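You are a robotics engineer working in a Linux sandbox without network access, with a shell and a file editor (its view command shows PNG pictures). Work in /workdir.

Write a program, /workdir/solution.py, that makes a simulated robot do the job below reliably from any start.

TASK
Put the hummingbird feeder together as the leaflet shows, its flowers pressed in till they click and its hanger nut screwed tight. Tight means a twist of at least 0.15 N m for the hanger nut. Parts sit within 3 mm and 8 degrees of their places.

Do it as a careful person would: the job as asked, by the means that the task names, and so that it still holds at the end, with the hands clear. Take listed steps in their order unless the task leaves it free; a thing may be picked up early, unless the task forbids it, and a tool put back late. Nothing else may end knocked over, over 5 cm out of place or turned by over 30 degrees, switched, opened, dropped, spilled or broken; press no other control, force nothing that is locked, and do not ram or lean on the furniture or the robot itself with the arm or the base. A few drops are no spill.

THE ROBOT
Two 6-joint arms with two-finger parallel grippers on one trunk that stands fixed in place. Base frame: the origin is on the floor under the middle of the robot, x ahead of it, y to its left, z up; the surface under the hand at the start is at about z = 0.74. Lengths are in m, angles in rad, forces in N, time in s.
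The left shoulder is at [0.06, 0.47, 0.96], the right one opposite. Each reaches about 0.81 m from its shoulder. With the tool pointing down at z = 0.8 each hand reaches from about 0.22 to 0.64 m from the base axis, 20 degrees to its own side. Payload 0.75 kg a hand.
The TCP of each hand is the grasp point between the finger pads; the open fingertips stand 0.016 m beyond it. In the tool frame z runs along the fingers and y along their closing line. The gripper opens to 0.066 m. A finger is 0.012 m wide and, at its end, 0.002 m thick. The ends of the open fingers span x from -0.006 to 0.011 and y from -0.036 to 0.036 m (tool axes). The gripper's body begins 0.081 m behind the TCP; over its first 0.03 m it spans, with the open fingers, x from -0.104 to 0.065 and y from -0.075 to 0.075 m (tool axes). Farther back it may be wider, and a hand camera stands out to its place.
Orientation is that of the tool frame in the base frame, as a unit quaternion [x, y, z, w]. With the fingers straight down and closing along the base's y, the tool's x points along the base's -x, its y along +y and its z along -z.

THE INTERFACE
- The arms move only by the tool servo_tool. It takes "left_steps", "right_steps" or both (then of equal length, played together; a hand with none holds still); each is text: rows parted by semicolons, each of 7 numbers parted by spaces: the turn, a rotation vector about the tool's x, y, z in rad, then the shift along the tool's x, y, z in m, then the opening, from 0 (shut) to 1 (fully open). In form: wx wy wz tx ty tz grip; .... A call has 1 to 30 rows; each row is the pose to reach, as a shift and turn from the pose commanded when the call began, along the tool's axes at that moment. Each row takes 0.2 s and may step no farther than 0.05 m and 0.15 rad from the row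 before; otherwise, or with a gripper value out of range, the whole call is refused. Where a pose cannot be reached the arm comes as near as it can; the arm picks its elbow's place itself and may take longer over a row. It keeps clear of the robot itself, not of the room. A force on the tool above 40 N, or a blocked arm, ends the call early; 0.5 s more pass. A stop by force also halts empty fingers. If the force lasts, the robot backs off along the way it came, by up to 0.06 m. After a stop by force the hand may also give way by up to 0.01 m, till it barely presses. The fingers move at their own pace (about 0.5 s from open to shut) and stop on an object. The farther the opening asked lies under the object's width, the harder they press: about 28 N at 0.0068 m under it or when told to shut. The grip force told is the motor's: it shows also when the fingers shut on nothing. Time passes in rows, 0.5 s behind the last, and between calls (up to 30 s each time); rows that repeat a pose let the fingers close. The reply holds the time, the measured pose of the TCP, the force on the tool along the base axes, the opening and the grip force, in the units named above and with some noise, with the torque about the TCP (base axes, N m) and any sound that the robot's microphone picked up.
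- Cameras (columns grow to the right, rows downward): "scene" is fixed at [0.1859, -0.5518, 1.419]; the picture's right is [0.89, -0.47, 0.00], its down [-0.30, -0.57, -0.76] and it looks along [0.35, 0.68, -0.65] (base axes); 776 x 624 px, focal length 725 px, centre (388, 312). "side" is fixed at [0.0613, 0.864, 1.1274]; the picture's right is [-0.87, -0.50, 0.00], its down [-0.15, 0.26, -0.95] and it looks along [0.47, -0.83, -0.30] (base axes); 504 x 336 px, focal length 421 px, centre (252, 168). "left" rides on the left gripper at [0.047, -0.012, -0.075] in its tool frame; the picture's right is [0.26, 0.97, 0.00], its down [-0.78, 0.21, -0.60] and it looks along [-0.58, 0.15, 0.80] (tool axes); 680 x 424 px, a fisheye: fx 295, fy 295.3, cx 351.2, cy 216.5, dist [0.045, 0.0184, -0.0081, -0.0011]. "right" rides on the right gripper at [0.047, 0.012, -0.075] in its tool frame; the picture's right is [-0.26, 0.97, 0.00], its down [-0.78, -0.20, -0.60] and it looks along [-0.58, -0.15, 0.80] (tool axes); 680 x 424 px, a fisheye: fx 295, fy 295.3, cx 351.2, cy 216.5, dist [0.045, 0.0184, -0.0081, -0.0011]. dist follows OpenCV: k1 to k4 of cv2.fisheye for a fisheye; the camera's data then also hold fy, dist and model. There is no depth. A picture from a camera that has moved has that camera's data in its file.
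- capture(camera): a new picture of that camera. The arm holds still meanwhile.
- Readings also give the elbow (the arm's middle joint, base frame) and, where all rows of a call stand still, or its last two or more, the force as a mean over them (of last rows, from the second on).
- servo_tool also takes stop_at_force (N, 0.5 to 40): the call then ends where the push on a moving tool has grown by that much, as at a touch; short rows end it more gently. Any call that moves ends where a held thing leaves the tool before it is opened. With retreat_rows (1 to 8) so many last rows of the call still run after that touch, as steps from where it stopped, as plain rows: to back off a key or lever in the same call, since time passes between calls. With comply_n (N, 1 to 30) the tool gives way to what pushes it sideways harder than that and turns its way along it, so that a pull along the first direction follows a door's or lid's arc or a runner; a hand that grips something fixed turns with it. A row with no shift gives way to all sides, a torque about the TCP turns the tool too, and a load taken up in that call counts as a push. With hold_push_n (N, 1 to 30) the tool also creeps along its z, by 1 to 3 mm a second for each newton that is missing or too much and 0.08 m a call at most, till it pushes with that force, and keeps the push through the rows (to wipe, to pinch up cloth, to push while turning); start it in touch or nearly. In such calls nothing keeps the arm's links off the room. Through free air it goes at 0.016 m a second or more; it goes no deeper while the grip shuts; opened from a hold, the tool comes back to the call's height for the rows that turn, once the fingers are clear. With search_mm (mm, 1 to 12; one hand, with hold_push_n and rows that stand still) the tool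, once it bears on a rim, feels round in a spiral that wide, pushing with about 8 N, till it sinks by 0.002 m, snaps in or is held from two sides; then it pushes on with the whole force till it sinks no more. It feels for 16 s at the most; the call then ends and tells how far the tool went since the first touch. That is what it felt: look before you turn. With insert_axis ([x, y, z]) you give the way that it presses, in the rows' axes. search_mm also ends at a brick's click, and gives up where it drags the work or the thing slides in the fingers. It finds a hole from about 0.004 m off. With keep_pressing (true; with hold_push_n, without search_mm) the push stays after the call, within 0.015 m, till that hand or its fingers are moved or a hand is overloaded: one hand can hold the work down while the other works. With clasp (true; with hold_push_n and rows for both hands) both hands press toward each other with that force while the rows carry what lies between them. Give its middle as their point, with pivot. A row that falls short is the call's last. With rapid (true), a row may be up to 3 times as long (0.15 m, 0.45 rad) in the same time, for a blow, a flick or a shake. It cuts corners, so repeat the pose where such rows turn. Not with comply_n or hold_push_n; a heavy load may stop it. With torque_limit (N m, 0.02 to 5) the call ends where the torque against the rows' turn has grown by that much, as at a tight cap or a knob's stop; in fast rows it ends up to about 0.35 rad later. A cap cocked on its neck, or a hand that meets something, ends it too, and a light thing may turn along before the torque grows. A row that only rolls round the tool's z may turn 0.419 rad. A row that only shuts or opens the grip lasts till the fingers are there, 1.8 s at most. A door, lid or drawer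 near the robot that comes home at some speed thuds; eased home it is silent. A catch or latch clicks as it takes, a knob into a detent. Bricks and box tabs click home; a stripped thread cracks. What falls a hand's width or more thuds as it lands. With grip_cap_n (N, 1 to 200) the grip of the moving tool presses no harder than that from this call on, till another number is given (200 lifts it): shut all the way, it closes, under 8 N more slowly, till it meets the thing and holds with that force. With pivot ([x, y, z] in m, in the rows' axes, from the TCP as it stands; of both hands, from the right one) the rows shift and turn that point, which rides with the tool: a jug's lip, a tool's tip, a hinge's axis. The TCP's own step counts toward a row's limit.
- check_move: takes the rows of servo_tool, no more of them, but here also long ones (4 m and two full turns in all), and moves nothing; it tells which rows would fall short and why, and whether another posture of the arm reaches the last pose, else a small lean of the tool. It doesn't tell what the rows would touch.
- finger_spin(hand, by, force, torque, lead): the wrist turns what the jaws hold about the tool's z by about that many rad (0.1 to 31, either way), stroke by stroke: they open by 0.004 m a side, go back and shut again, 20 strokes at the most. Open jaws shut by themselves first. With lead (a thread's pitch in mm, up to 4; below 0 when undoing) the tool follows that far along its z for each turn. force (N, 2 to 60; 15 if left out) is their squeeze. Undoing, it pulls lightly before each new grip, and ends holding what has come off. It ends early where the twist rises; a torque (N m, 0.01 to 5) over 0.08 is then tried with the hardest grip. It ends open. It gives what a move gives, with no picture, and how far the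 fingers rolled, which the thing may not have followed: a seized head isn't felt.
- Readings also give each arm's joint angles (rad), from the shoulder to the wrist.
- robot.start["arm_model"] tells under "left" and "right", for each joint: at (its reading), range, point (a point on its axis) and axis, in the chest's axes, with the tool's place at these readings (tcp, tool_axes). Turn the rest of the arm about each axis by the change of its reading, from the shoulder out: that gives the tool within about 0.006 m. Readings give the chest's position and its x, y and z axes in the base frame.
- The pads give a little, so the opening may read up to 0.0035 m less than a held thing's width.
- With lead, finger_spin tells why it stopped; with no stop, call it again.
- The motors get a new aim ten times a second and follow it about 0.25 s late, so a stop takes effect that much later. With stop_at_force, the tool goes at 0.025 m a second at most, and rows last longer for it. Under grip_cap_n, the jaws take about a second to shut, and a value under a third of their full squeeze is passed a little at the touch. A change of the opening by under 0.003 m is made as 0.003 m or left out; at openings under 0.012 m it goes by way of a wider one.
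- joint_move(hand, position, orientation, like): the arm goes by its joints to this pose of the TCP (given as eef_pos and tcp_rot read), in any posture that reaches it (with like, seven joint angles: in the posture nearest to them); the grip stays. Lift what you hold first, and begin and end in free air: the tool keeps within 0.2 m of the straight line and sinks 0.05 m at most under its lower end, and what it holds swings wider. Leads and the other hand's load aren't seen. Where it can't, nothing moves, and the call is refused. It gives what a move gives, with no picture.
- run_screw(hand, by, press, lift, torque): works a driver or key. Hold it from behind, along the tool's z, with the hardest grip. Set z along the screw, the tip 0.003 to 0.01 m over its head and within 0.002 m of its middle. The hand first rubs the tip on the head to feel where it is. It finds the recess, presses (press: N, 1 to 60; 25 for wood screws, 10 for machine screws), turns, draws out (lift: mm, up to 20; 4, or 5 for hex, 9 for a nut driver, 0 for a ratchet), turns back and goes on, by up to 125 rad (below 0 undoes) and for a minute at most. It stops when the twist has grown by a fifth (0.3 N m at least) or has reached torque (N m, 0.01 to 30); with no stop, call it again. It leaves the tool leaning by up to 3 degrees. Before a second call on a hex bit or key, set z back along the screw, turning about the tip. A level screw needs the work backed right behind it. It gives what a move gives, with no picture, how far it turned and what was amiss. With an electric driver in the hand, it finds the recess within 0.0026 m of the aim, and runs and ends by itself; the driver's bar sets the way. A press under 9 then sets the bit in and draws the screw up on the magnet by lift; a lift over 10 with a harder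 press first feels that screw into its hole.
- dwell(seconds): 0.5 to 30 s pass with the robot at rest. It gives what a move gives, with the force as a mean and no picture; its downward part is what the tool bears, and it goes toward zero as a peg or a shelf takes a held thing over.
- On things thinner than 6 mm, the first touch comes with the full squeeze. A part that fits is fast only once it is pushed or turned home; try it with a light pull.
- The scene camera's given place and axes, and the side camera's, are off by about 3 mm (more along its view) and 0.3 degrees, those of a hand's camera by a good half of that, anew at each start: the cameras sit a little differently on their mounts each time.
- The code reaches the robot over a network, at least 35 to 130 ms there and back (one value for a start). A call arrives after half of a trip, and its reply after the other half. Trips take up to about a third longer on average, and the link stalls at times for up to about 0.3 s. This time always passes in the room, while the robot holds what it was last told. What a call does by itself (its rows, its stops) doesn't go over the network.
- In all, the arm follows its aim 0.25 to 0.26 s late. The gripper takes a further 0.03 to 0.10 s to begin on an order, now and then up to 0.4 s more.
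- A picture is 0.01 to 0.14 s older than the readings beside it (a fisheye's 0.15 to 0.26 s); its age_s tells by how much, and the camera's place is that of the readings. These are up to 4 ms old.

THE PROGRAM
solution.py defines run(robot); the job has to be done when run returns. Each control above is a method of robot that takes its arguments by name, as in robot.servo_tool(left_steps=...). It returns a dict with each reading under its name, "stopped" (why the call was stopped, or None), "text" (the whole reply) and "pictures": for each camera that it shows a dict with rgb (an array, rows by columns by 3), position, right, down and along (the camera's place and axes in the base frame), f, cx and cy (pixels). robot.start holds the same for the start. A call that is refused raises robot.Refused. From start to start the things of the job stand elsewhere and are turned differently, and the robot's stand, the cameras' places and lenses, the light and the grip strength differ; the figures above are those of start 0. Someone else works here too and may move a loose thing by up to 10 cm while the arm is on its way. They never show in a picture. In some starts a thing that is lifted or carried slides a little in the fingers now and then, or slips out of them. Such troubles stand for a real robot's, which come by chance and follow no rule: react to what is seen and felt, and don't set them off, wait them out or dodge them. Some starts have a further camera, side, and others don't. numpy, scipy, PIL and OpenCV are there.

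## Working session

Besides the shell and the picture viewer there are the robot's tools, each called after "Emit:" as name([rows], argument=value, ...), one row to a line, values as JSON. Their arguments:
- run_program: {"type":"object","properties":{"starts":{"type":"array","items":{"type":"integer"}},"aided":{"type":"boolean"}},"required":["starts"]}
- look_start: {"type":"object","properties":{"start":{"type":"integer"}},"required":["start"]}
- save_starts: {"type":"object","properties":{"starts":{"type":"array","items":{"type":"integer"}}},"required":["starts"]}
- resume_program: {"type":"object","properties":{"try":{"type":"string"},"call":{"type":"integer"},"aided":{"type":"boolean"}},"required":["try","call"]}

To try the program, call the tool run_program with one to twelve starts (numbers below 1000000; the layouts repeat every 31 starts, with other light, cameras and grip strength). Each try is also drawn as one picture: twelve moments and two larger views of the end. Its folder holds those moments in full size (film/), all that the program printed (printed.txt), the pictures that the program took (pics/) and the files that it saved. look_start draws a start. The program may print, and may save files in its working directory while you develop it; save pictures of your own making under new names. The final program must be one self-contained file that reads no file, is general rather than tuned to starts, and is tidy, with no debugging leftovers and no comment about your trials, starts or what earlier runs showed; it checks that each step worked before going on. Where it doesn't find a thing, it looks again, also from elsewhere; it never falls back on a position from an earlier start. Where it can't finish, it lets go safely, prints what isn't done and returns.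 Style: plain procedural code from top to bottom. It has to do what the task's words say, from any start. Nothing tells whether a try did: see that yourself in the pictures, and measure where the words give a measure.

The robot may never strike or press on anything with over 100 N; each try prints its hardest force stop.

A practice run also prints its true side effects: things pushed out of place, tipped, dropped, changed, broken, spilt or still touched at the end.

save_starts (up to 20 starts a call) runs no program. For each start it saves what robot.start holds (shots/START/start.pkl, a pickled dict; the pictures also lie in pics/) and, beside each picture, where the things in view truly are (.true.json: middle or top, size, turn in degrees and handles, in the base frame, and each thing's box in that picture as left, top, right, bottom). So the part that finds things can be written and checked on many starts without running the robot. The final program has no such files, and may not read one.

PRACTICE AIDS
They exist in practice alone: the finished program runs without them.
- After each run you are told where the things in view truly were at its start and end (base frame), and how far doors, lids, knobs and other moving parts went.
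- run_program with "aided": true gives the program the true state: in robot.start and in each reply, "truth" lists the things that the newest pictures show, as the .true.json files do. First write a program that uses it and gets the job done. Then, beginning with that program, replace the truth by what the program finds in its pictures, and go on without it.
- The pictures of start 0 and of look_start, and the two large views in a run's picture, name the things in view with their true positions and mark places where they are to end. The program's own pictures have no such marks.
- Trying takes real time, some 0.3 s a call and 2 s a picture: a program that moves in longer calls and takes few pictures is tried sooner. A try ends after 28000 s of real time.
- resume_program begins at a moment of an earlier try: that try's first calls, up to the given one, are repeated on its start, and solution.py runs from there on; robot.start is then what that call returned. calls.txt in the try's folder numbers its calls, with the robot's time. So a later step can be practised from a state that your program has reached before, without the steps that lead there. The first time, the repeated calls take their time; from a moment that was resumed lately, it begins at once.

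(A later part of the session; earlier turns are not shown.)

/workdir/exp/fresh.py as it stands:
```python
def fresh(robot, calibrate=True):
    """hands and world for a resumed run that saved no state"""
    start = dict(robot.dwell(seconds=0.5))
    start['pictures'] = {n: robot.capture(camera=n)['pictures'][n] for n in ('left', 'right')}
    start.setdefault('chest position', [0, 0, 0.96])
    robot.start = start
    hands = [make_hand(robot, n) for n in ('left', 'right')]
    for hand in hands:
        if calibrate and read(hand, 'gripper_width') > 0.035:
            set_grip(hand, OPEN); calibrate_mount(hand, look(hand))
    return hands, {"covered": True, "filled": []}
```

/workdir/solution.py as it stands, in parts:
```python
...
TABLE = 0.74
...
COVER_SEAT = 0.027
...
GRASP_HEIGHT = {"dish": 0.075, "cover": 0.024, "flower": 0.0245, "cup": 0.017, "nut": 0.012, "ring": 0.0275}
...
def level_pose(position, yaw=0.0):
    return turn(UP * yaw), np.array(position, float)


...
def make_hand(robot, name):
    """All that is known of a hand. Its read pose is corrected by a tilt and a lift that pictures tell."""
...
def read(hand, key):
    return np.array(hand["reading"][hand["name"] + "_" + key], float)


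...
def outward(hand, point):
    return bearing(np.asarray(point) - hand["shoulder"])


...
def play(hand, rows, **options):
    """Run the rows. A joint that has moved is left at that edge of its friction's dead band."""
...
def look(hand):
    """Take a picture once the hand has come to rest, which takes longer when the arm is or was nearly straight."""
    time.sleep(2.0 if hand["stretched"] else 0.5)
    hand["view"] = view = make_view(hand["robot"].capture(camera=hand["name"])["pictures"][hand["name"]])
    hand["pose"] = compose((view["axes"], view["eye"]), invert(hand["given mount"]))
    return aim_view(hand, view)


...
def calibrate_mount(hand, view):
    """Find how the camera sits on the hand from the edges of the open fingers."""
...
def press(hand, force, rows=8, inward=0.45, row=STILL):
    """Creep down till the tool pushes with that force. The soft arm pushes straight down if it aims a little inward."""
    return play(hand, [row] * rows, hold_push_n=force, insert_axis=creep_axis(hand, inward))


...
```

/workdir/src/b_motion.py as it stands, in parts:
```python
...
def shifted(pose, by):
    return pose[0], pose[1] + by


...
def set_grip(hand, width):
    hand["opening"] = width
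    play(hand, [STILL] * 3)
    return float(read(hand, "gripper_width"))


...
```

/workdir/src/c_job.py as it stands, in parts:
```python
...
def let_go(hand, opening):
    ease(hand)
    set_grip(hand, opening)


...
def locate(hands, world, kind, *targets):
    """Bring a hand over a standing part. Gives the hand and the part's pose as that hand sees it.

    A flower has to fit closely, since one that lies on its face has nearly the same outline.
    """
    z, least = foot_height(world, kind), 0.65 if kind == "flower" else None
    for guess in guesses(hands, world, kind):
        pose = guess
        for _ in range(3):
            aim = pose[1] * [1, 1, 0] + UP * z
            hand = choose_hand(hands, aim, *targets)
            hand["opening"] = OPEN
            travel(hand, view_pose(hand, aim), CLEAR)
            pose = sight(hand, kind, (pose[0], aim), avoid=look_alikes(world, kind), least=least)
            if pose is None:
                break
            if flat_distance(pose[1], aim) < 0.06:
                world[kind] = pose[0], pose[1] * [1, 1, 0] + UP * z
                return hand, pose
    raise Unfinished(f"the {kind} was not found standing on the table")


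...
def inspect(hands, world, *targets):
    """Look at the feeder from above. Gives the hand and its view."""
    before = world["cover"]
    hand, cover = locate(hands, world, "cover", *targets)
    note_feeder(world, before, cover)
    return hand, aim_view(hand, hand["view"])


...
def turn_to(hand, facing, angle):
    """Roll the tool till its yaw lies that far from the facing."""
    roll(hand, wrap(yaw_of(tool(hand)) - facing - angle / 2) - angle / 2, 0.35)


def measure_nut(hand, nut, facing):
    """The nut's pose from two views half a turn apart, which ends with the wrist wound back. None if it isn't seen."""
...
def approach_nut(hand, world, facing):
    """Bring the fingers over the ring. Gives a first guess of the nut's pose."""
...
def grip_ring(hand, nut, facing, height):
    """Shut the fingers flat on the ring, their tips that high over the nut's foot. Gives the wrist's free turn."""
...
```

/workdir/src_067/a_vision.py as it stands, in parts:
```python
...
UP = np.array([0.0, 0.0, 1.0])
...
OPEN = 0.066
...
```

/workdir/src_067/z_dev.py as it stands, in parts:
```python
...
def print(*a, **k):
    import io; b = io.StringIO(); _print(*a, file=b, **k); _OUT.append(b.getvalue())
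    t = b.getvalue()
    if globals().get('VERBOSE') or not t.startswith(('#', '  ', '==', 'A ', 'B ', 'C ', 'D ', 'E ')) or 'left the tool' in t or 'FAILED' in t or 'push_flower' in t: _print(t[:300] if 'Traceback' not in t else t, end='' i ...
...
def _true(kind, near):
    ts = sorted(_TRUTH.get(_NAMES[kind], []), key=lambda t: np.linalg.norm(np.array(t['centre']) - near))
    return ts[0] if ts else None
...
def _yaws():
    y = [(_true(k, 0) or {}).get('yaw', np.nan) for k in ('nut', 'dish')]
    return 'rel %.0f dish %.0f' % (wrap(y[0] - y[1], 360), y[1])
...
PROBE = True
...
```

```bash
cd /workdir; cmp solution.py final_067.py && echo same; cat runs/067_start181/printed.txt; ls runs/067_start181 runs/067_start181/film; ls runs/067_start181/pics | wc -l; grep -n -i "thud\|left the tool\|leaves\|stopped\|snap\|click" runs/067_start181/calls.txt | cut -c1-260 | head -30; sed -n 1,6p runs/067_start181/calls.txt | cut -c1-300; cat tools/ends.py | head -30
```

```text
same
Stopped: the flower was not found standing on the table. Not done: pressing the flowers in, fitting the moat cup, setting the nut on the rod, tightening it.
runs/067_start181:
calls.txt
film
film.png
pics
printed.txt
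solution.py

runs/067_start181/film:
00_0s.png
01_30s.png
02_65s.png
03_102s.png
04_146s.png
05_201s.png
06_251s.png
07_364s.png
08_537s.png
09_664s.png
10_801s.png
11_906s.png
246
1 2.5 s servo_tool
2 3.1 s capture
3 4.5 s servo_tool
4 5.1 s capture
5 5.3 s capture
6 8.2 s servo_tool
# ends.py prefix : capture sequence of each run, and a sheet of the last hand pictures of the nut
import sys,glob,os,itertools,cv2,numpy as np
ims=[]
for run in sorted(glob.glob('/workdir/runs/%s*'%sys.argv[1])):
    fs=[f for f in sorted(glob.glob(run+'/pics/*.png')) if not os.path.basename(f).startswith('000_')]
    cams=[os.path.basename(f)[4] for f in fs]
    print(run[-3:],len(fs),' '.join('%s%d'%(k,len(list(g))) for k,g in itertools.groupby(cams)))
    im=cv2.imread(run+'/film.png')[600:,70:570]; im=cv2.resize(im,None,fx=.8,fy=.8,interpolation=cv2.INTER_AREA)
    im=cv2.resize(cv2.imread(sorted(glob.glob(run+'/film/*.png'))[-1]),(400,320),interpolation=cv2.INTER_AREA)
    cv2.putText(im,run[-3:],(3,16),0,.6,(255,0,255),2); ims.append(im)
while len(ims)%4: ims.append(ims[0]*0)
cv2.imwrite('/workdir/view/m.png',np.vstack([np.hstack(ims[i:i+4]) for i in range(0,len(ims),4)]))
```

View /workdir/runs/067_start181/film.png

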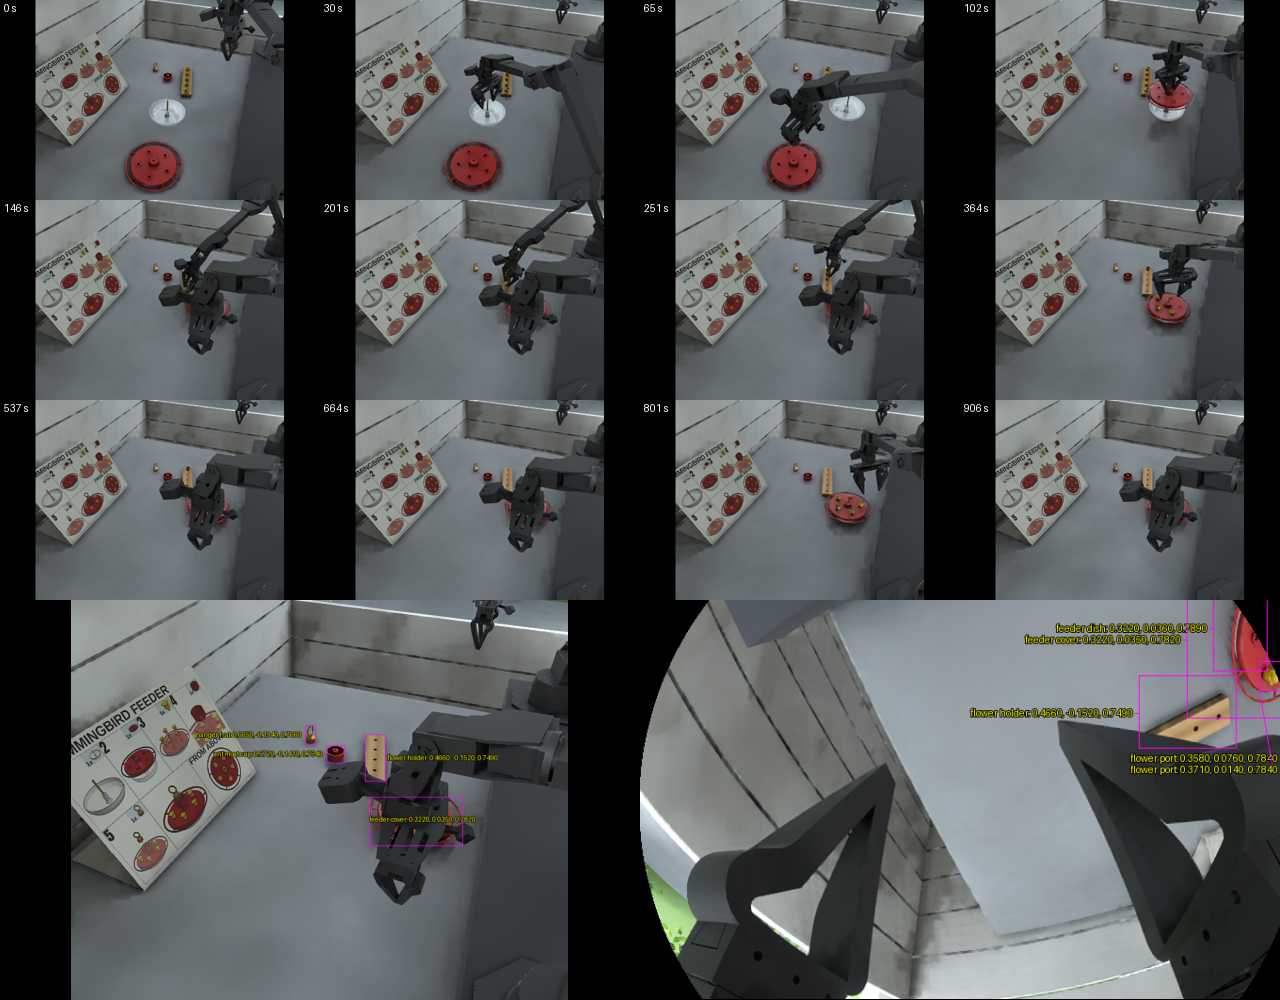

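```bash
cd /workdir; cat tools/mont2.py; ls runs/067_start181/pics | grep png | tr '\n' ' '; echo; awk '$4=="capture"{n++; printf "%d:c%s@%s ", n,$1,$2}' runs/067_start181/calls.txt
```

```text
# mont2.py out cols scale run:from:to ... : pictures by their index in the run
import sys,glob,os,cv2,numpy as np
out,cols,sc=sys.argv[1],int(sys.argv[2]),float(sys.argv[3]); ims=[]
for spec in sys.argv[4:]:
    r,a,b=spec.split(':'); run=glob.glob('/workdir/runs/%s*'%r)[0]
    fs=[f for f in sorted(glob.glob(run+'/pics/*.png')) if not os.path.basename(f).startswith('000_')]
    for i,f in list(enumerate(fs))[int(a):int(b)]:
        if 'scene' in f: continue
        im=cv2.resize(cv2.imread(f),None,fx=sc,fy=sc,interpolation=cv2.INTER_AREA); cv2.putText(im,'%s #%d %s'%(run[-3:],i,os.path.basename(f)[:-4]),(3,12),0,0.4,(255,0,255),1); ims.append(im)
while len(ims)%cols: ims.append(np.zeros_like(ims[0]))
cv2.imwrite(out,np.vstack([np.hstack(ims[i:i+cols]) for i in range(0,len(ims),cols)]))
000_left.png 000_right.png 000_scene.png 000_side.png 002_left.png 004_right.png 006_scene.png 010_right.png 015_left.png 017_left.png 020_left.png 025_left.png 028_left.png 046_left.png 050_left.png 054_left.png 056_left.png 058_left.png 064_left.png 068_left.png 073_right.png 076_left.png 101_left.png 105_right.png 107_right.png 109_right.png 112_right.png 119_right.png 124_right.png 128_right.png 130_right.png 154_right.png 157_right.png 159_right.png 164_right.png 168_right.png 171_right.png 174_right.png 197_right.png 199_right.png 202_right.png 207_right.png 210_right.png 213_right.png 216_right.png 231_right.png 234_right.png 236_right.png 240_right.png 243_right.png 250_left.png 253_right.png 256_right.png 259_right.png 262_left.png 265_left.png 268_left.png 270_left.png 274_right.png 279_left.png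 283_right.png 286_right.png 289_left.png 292_right.png 296_left.png 298_left.png 300_left.png 303_right.png 305_right.png 308_left.png 312_right.png 314_right.png 316_right.png 318_right.png 320_right.png 324_right.png 327_right.png 331_right.png 333_right.png 354_right.png 356_right.png 358_right.png 360_right.png 362_right.png 364_right.png 366_right.png 368_right.png 370_right.png 373_right.png 375_right.png 377_right.png 379_right.png 381_right.png 385_left.png 387_left.png 391_right.png 394_left.png 397_right.png 400_left.png 402_left.png 405_left.png 408_right.png 411_left.png 413_left.png 416_right.png 419_right.png 422_left.png 425_left.png 427_left.png 429_left.png 433_right.png 435_right.png 438_right.png 441_left.png 444_right.png 447_left.png 449_left.png 451_left.png 454_right.png 458_left.png 461_right.png 463_right.png 465_right.png 
1:c2@3.1 2:c4@5.1 3:c5@5.3 4:c8@11.0 5:c12@19.4 6:c14@23.2 7:c16@27.0 8:c20@31.1 9:c23@34.8 10:c37@56.8 11:c40@60.0 12:c43@65.4 13:c45@67.6 14:c47@69.8 15:c52@74.9 16:c55@78.5 17:c59@87.9 18:c61@91.9 19:c81@122.5 20:c84@131.1 21:c86@133.8 22:c88@136.2 23:c90@138.6 24:c97@145.8 25:c101@150.4 26:c104@156.2 27:c106@159.7 28:c127@191.0 29:c129@193.8 30:c131@196.2 31:c136@201.3 32:c139@204.7 33:c142@211.1 34:c144@214.7 35:c165@246.6 36:c167@249.1 37:c169@251.4 38:c174@256.6 39:c177@260.0 40:c180@266.1 41:c182@269.6 42:c196@294.0 43:c198@296.8 44:c200@299.0 45:c204@303.1 46:c207@306.5 47:c213@320.8 48:c216@329.5 49:c218@334.1 50:c221@337.9 51:c224@345.6 52:c226@364.9 53:c228@385.1 54:c230@402.5 55:c233@426.4 56:c237@449.0 57:c241@468.4 58:c243@481.7 59:c246@489.7 60:c249@498.0 61:c252@508.1 62:c254@510.5 63:c256@513.3 64:c259@517.3 65:c261@522.3 66:c264@533.7 67:c267@539.2 68:c269@543.0 69:c271@550.5 70:c273@553.4 71:c275@555.8 72:c279@559.9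 73:c282@563.3 74:c285@569.2 75:c287@571.4 76:c307@601.3 77:c309@603.8 78:c311@606.2 79:c313@609.8 80:c315@612.6 81:c317@615.2 82:c319@618.5 83:c321@622.0 84:c323@626.5 85:c325@631.0 86:c327@633.9 87:c329@638.8 88:c331@643.7 89:c333@648.4 90:c337@658.3 91:c339@660.5 92:c342@668.7 93:c345@676.7 94:c348@684.3 95:c351@693.0 96:c353@697.5 97:c355@699.9 98:c358@707.2 99:c361@713.6 100:c363@715.9 101:c366@722.2 102:c369@725.9 103:c372@733.6 104:c374@761.0 105:c376@780.4 106:c378@800.5 107:c381@824.1 108:c383@835.5 109:c385@844.5 110:c388@857.4 111:c391@865.7 112:c394@876.4 113:c396@878.8 114:c398@881.6 115:c401@885.7 116:c404@890.9 117:c407@896.5 118:c409@899.5 119:c411@903.4 
```

```bash
cd /workdir; timeout 100 python3 tools/ends.py 067_start </dev/null
```

```text
180 99 l1 r1 s1 r2 l12 r1 l2 r1 l14 r21 l1 r14 l28
181 119 l1 r1 s1 r1 l12 r1 l2 r27 l1 r3 l4 r1 l1 r2 l1 r1 l3 r2 l1 r23 l2 r1 l1 r1 l3 r1 l2 r2 l4 r3 l1 r1 l3 r1 l1 r3
182 98 l1 r1 s1 r1 l12 r1 l2 r36 l1 r14 l28
183 100 l1 r1 s1 r1 l12 r1 l2 r38 l1 r14 l28
184 97 l1 r1 s1 r1 l12 r1 l2 r37 l1 r14 l26
185 101 l1 r1 s1 r2 l12 r1 l2 r37 l1 r9 l1 r7 l26
186 98 l1 r1 s1 r1 l12 r1 l2 r79
187 98 l1 r1 s1 r1 l12 r1 l2 r1 l14 r21 l1 r14 l28
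188 98 l1 r1 s1 r1 l12 r1 l2 r1 l7 r28 l1 r14 l28
189 99 l1 r1 s1 r1 l5 r1 l6 r1 l2 r37 l1 r14 l28
```

```bash
cd /workdir; cp view/m.png view/ends067.png; timeout 100 python3 tools/mont2.py view/m181.png 4 0.5 067_start181:41:61 </dev/null; sed -n 196,216p runs/067_start181/calls.txt | tr '\n' ';'
```

```text
196 294.0 s capture;197 296.2 s servo_tool;198 296.8 s capture;199 298.4 s servo_tool;200 299.0 s capture;201 300.4 s servo_tool;202 301.4 s servo_tool;203 302.4 s servo_tool;204 303.1 s capture;205 304.6 s servo_tool;206 305.9 s servo_tool;207 306.5 s capture;208 308.1 s servo_tool;209 311.6 s servo_tool;210 312.4 s servo_tool;211 316.5 s servo_tool;212 320.1 s servo_tool;213 320.8 s capture;214 324.6 s servo_tool;215 328.8 s servo_tool;216 329.5 s capture;
```

View /workdir/view/m181.png

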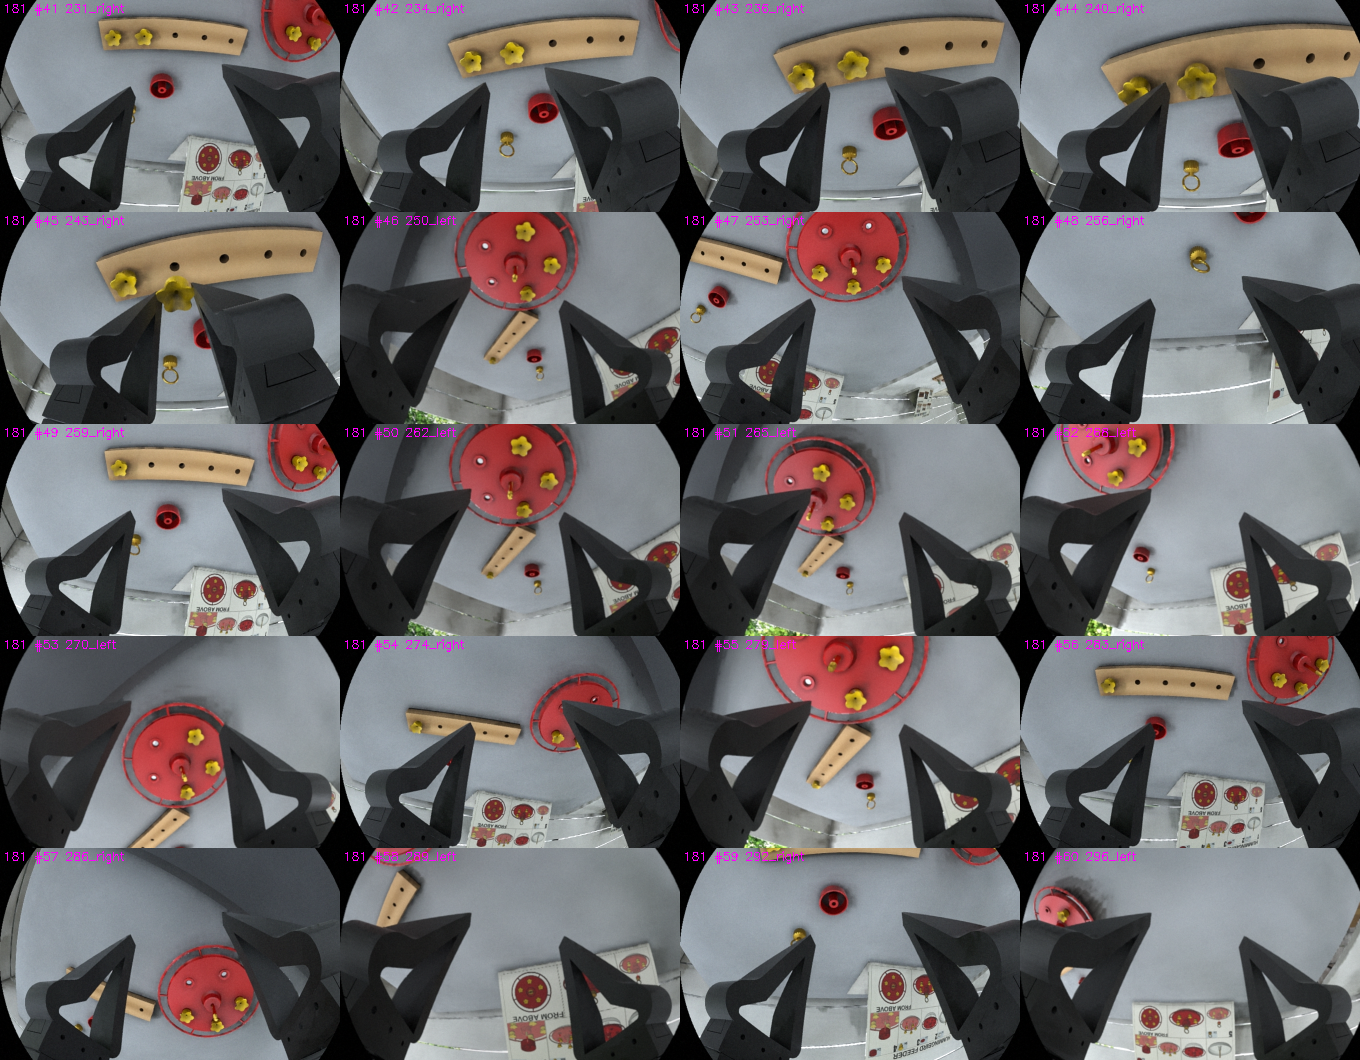

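View /workdir/view/ends067.png

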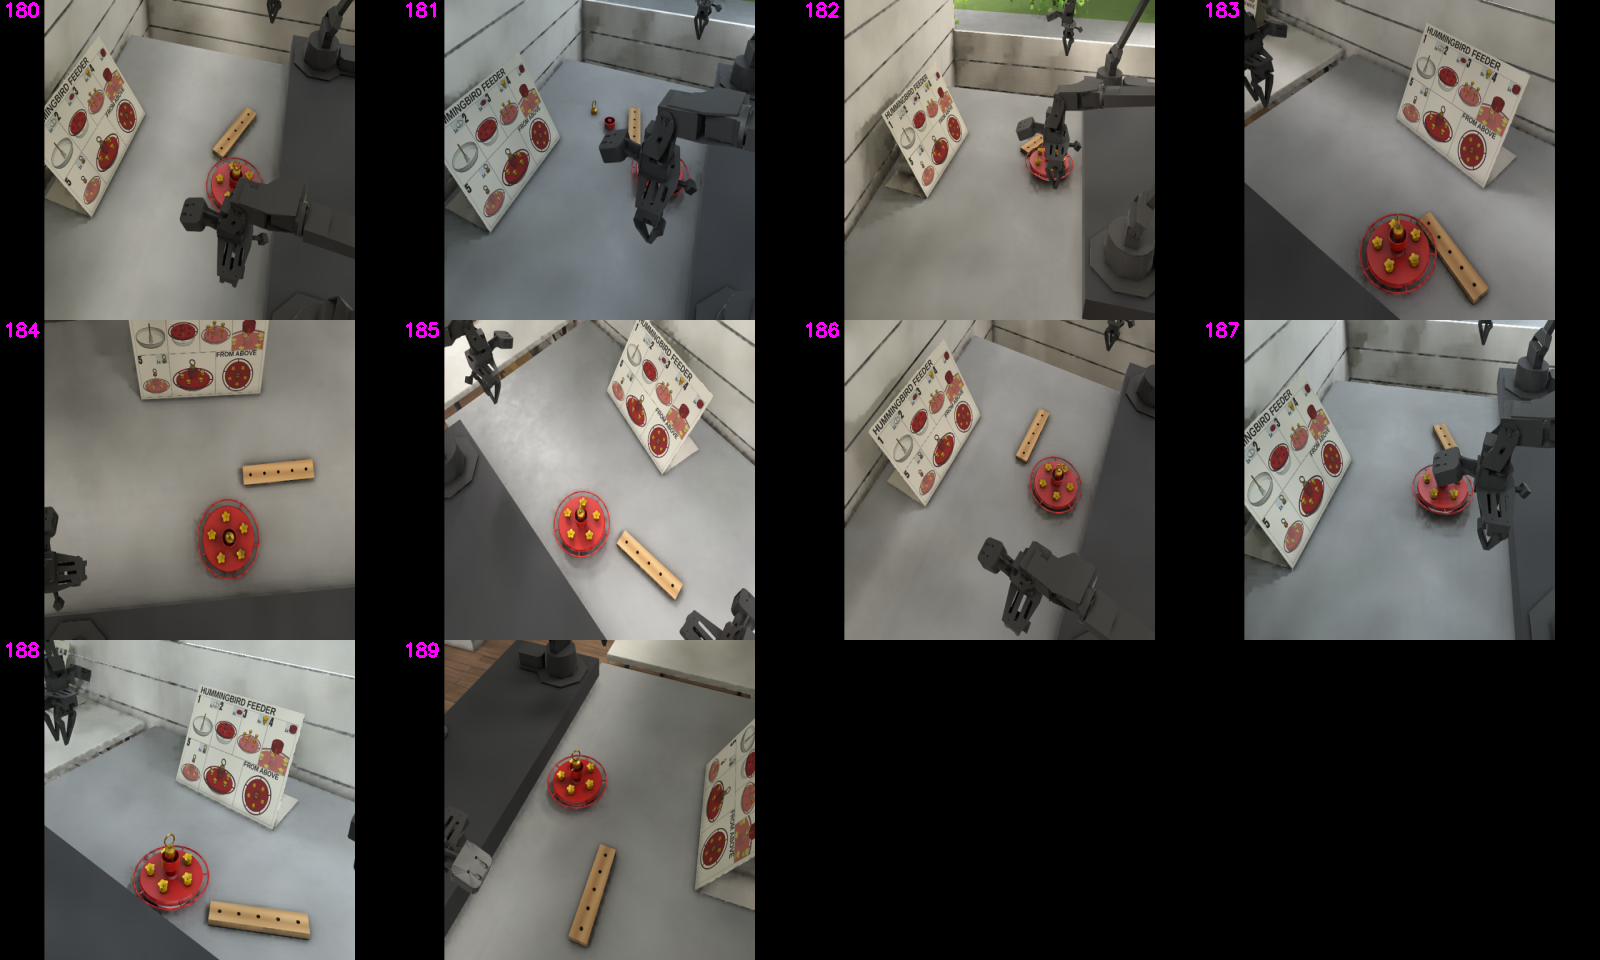

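```bash
cd /workdir; timeout 100 python3 tools/mont2.py view/m185.png 5 0.42 067_start185:57:77 </dev/null; timeout 100 python3 tools/mont2.py view/m183.png 8 0.28 067_start183:19:57 067_start189:4:14 </dev/null; timeout 100 python3 tools/mont2.py view/m184.png 8 0.28 067_start184:19:56 067_start189:19:56 </dev/null
```

```text
(no output)
```

View /workdir/view/m185.png

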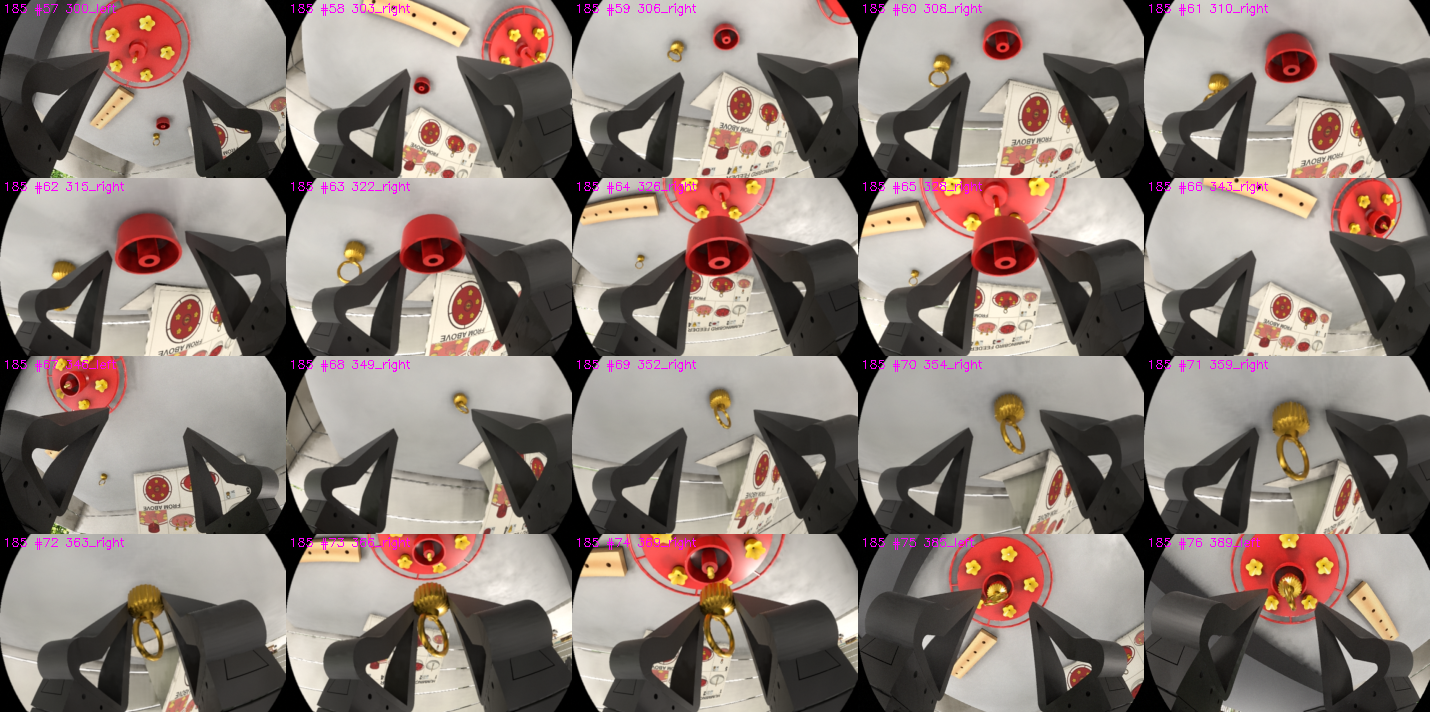

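View /workdir/view/m183.png

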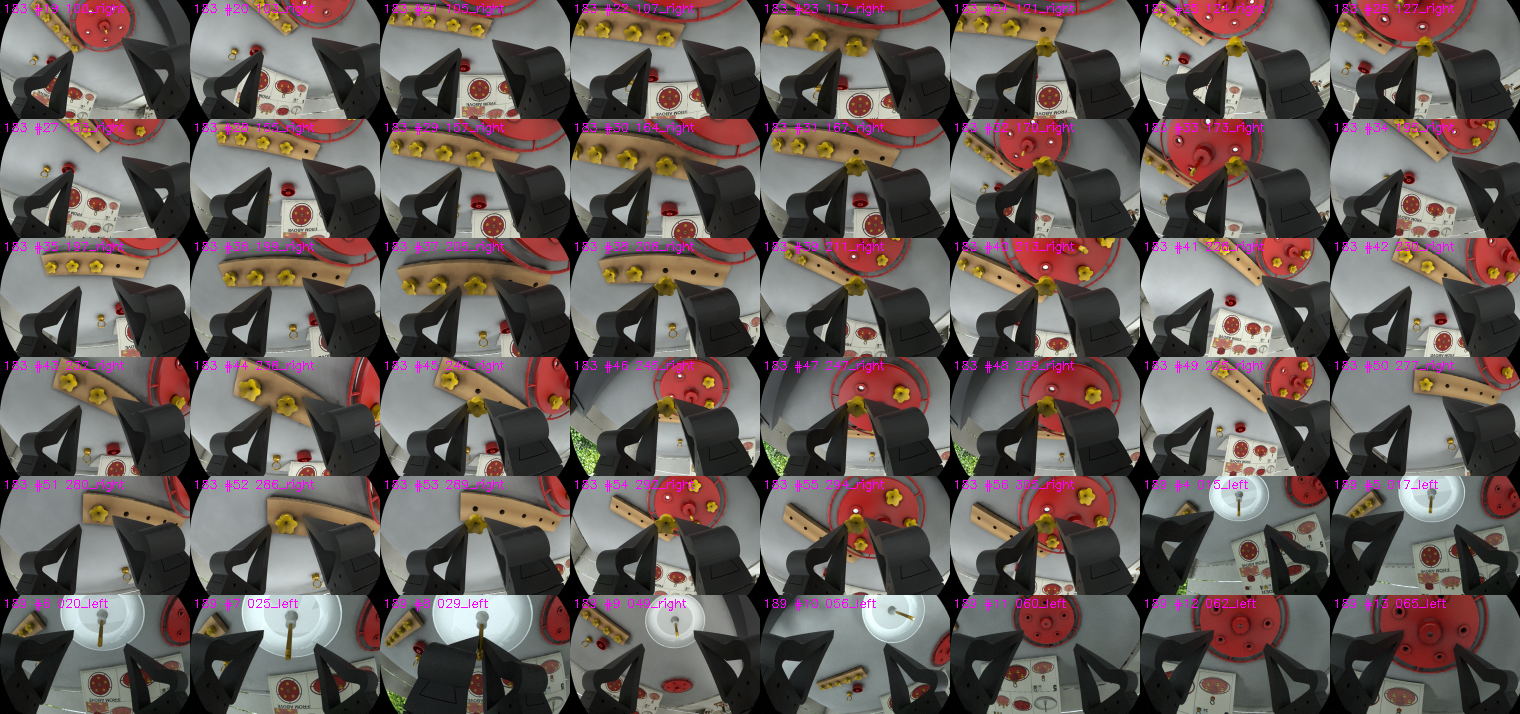

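View /workdir/view/m184.png

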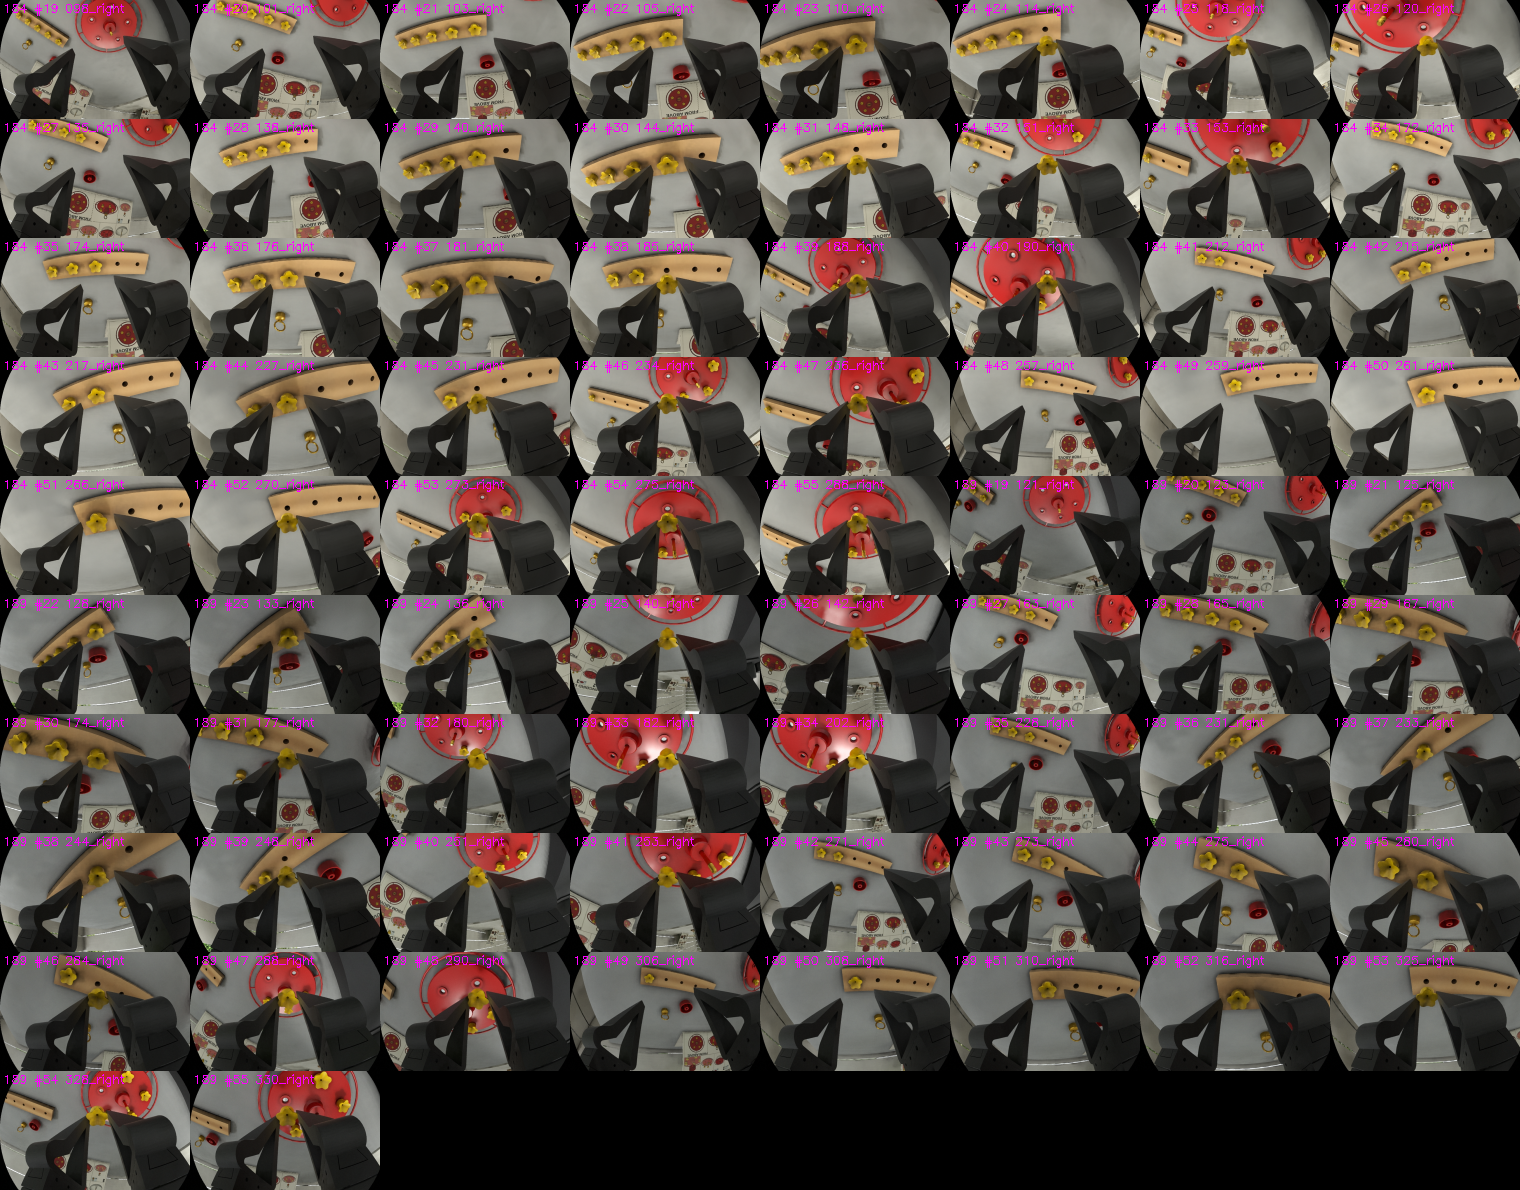

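```bash
cd /workdir; cmp solution.py final_067.py && echo same; grep -h "^PROBE" runs/*/dev.txt | tail -6 | cut -c1-220; for s in 180 183 186 188; do tail -n 2 runs/067_start$s/calls.txt; done; cat build.sh
```

```text
same
PROBE start rel 52 dish -96
PROBE  0.45/52/-86 0.45/52/-87 0.55/50/-87
PROBE start rel -46 dish -114
PROBE  0.30/-46/-114 0.31/-47/-114 0.49/-47/-115 0.49/-49/-115 0.53/-51/-116
PROBE start rel 50 dish 85
PROBE  0.32/50/83 0.45/49/83 0.51/49/83
511 814.1 s capture
512 817.7 s servo_tool
570 844.2 s capture
571 848.5 s servo_tool
524 775.7 s capture
525 779.9 s servo_tool
521 807.9 s capture
522 811.5 s servo_tool
#!/bin/sh
# ./build.sh final | ./build.sh [job file]
cd /workdir
if [ "$1" = final ]; then cat src/a_vision.py src/b_motion.py src/c_job.py > solution.py
else cat src/a_vision.py src/b_motion.py ${@:-src/c_job.py} src/z_dev.py > solution.py; fi
python3 -m py_compile solution.py && wc -l solution.py
```

```bash
cd /workdir; cat > exp/e_twist.py <<'E'


def run(robot):
    global PROBE
    first = robot.start
    pictures = {name: robot.capture(camera=name)["pictures"][name] for name in ("left", "right")}
    robot.capture(camera="scene")
    robot.start = dict(first, pictures=pictures)
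    hands = [make_hand(robot, name) for name in ("left", "right")]
    for hand in hands:
        calibrate_mount(hand, look(hand))
    robot.capture(camera="scene")
    world = {"covered": True, "filled": []}
    cover = _true('cover', 0) or _true('dish', 0)
    world["cover"] = level_pose(np.array([*cover['centre'][:2], TABLE + COVER_SEAT]))
    hand = inspect(hands, world)[0]
    facing = outward(hand, world["cover"][1])
    nut = measure_nut(hand, approach_nut(hand, world, facing), facing)
    print('P start', hand['name'], _yaws())
    turn_to(hand, facing, 0.6)
    free = []
    for k in range(4):
        play(hand, [[0, 0, 0.04, 0, 0, 0]] * 2); free.append(round(float(read(hand, 'torque')[2]), 2))
    print('P free torque', free)
    grip_ring(hand, nut, facing, GRASP_HEIGHT["ring"]); press(hand, 28)
    print('P gripped w %.1f' % (read(hand, 'gripper_width') * 1e3), _yaws())
    for k in range(10):
        play(hand, [[0, 0, 0.03, 0, 0, 0]] * 2, hold_push_n=28)
        print('P step torque %.2f %s' % (read(hand, 'torque')[2], _yaws()))
        if abs(read(hand, 'torque')[2]) > 0.52: break
    let_go(hand, 0.042)
E
./build.sh src/c_job.py exp/e_twist.py; timeout 60 python3 -c "import solution" </dev/null
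```

```text
1739 solution.py
```

Emit:
resume_program(try="067_start180", call=512, aided=true)

```text
start 180: the program ran to its end; ended at 839 s after 21 calls; force stops 0; side effects: none; picture: runs/068_start180/film.png
truly, at the start (base frame, m): feeder dish middle [0.467, 0.128, 0.789], turned -99.0 degrees; feeder cover middle [0.589, 0.364, 0.755], turned -75.0 degrees; ant moat cup middle [0.578, -0.139, 0.754], turned -126.0 degrees; flower port middle [0.401, -0.044, 0.761], turned -115.0 degrees; flower port middle [0.381, -0.087, 0.761], turned -115.0 degrees; flower port middle [0.361, -0.129, 0.761], turned -115.0 degrees; flower port middle [0.341, -0.172, 0.761], turned -115.0 degrees; flower port middle [0.321, -0.215, 0.761], turned -115.0 degrees; hanger nut middle [0.545, -0.239, 0.766], turned -64.0 degrees; flower holder middle [0.361, -0.129, 0.749], turned -115.0 degrees
truly, at the end (base frame, m): feeder dish middle [0.318, 0.089, 0.789], turned -116.0 degrees; feeder cover middle [0.317, 0.09, 0.782], turned -123.0 degrees; ant moat cup middle [0.317, 0.09, 0.811], turned -103.0 degrees; flower port middle [0.332, 0.142, 0.784], turned -53.0 degrees; flower port middle [0.371, 0.093, 0.784], turned -52.0 degrees; flower port middle [0.272, 0.12, 0.784], turned -51.0 degrees; flower port middle [0.336, 0.039, 0.784], turned -49.0 degrees; flower port middle [0.275, 0.056, 0.784], turned -53.0 degrees; hanger nut middle [0.318, 0.089, 0.852], turned -14.0 degrees; flower holder middle [0.355, -0.133, 0.749], turned -114.0 degrees
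P start left rel 102 dish -116
P free torque [0.14, 0.12, 0.12, 0.12]
Traceback (most recent call last):
  File "solution.py", line 1734, in run
    p = _Proxy(robot); _run(p)
                       ~~~~^^^
  File "solution.py", line 1607, in run
    grip_ring(hand, nut, facing, GRASP_HEIGHT["ring"]); press(hand, 28)
    ~~~~~~~~~^^^^^^^^^^^^^^^^^^^^^^^^^^^^^^^^^^^^^^^^^
  File "solution.py", line 1514, in grip_ring
    angle = wrap(bearing(nut[0][:, 0]) - facing - 0.6, np.pi) + 0.6
                         ~~~^^^
TypeError: 'NoneType' object is not subscriptable
```

```bash
cd /workdir; cat runs/068_start180/dev.txt | cut -c1-240 | head -12; ls runs/068_start180/pics | grep png | tr '\n' ' '; timeout 100 python3 tools/mont2.py view/m068.png 3 0.6 068_start180:-9:999 </dev/null
```

```text
#8 locate cover left [317.1  94.9 767. ] sc 0.68 true [317.  90. 767.] tilt0 lift 5.8 tilt [-0.5 -0.3]
#16  nut None sc 0.24 true [318.  89. 825.] tilt0 rel 102 dish -116
P start left rel 102 dish -116
P free torque [0.14, 0.12, 0.12, 0.12]
Traceback (most recent call last):
  File "solution.py", line 1734, in run
    p = _Proxy(robot); _run(p)
                       ~~~~^^^
  File "solution.py", line 1607, in run
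    grip_ring(hand, nut, facing, GRASP_HEIGHT["ring"]); press(hand, 28)
    ~~~~~~~~~^^^^^^^^^^^^^^^^^^^^^^^^^^^^^^^^^^^^^^^^^
  File "solution.py", line 1514, in grip_ring
568_left.png 569_right.png 570_scene.png 571_left.png 572_right.png 573_scene.png 575_left.png 577_left.png 581_left.png 583_left.png 
```

View /workdir/view/m068.png

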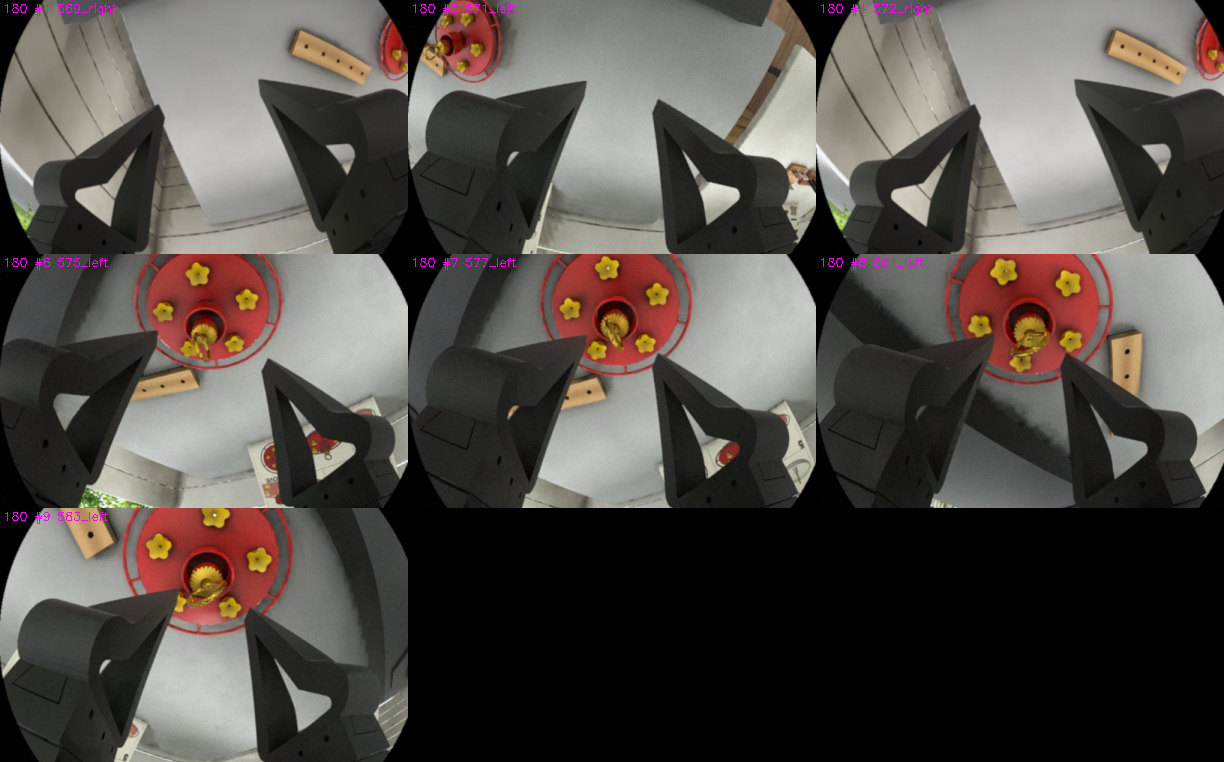

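```bash
cd /workdir; cat > /tmp/e3.py <<'E'
s=open('exp/e_twist.py').read()
s=s.replace("        calibrate_mount(hand, look(hand))","        set_grip(hand, OPEN); calibrate_mount(hand, look(hand))")
s=s.replace("""    nut = measure_nut(hand, approach_nut(hand, world, facing), facing)
""","""    for _ in range(3):
        nut = measure_nut(hand, shifted(approach_nut(hand, world, facing), -UP * 0.006), facing)
        if nut: break
""")
open('exp/e_twist.py','w').write(s)
E
timeout 30 python3 /tmp/e3.py </dev/null; ./build.sh src/c_job.py exp/e_twist.py; timeout 60 python3 -c "import solution" </dev/null
```

```text
1741 solution.py
```

Emit:
resume_program(try="067_start180", call=512, aided=true)

```text
start 180: the program ran to its end; ended at 861 s after 38 calls; force stops 0; side effects: none; picture: runs/069_start180/film.png
truly, at the start (base frame, m): feeder dish middle [0.467, 0.128, 0.789], turned -99.0 degrees; feeder cover middle [0.589, 0.364, 0.755], turned -75.0 degrees; ant moat cup middle [0.578, -0.139, 0.754], turned -126.0 degrees; flower port middle [0.401, -0.044, 0.761], turned -115.0 degrees; flower port middle [0.381, -0.087, 0.761], turned -115.0 degrees; flower port middle [0.361, -0.129, 0.761], turned -115.0 degrees; flower port middle [0.341, -0.172, 0.761], turned -115.0 degrees; flower port middle [0.321, -0.215, 0.761], turned -115.0 degrees; hanger nut middle [0.545, -0.239, 0.766], turned -64.0 degrees; flower holder middle [0.361, -0.129, 0.749], turned -115.0 degrees
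truly, at the end (base frame, m): feeder dish middle [0.317, 0.09, 0.789], turned -117.0 degrees; feeder cover middle [0.317, 0.091, 0.782], turned -125.0 degrees; ant moat cup middle [0.317, 0.091, 0.811], turned -105.0 degrees; flower port middle [0.332, 0.143, 0.784], turned -54.0 degrees; flower port middle [0.371, 0.092, 0.784], turned -53.0 degrees; flower port middle [0.272, 0.121, 0.784], turned -52.0 degrees; flower port middle [0.335, 0.04, 0.784], turned -50.0 degrees; flower port middle [0.274, 0.058, 0.784], turned -54.0 degrees; hanger nut middle [0.317, 0.09, 0.852], turned -16.0 degrees; flower holder middle [0.355, -0.133, 0.749], turned -114.0 degrees
P start left rel 102 dish -116
P free torque [0.15, 0.08, 0.14, 0.09]
P gripped w 3.2 rel 102 dish -116
P step torque 0.24 rel 102 dish -116
P step torque 0.32 rel 102 dish -116
P step torque 0.53 rel 101 dish -116
END rel 101 dish -117
```

```bash
cd /workdir; cp final_067.py solution.py; cmp solution.py runs/067_start189/solution.py && echo "solution.py is the file of run 067"
```

```text
solution.py is the file of run 067
```

```bash
cd /workdir; cmp solution.py final_067.py && echo final; timeout 60 python3 /tmp/lint.py </dev/null; awk 'length>120' solution.py | wc -l; grep -n -i -E "open\(|pickle|truth|imwrite|imread|debug|trial|\bstart [0-9]|\brun [0-9]|todo" solution.py; grep -n "print(" solution.py; timeout 60 python3 -c "import solution; print('imports')" </dev/null
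```

```text
final
unused globals {'run'}
120
0
1575:        print("The feeder is put together.")
1577:        print(f"Stopped: {trouble}. Not done: {', '.join(name for name, _ in to_do)}.")
imports
```

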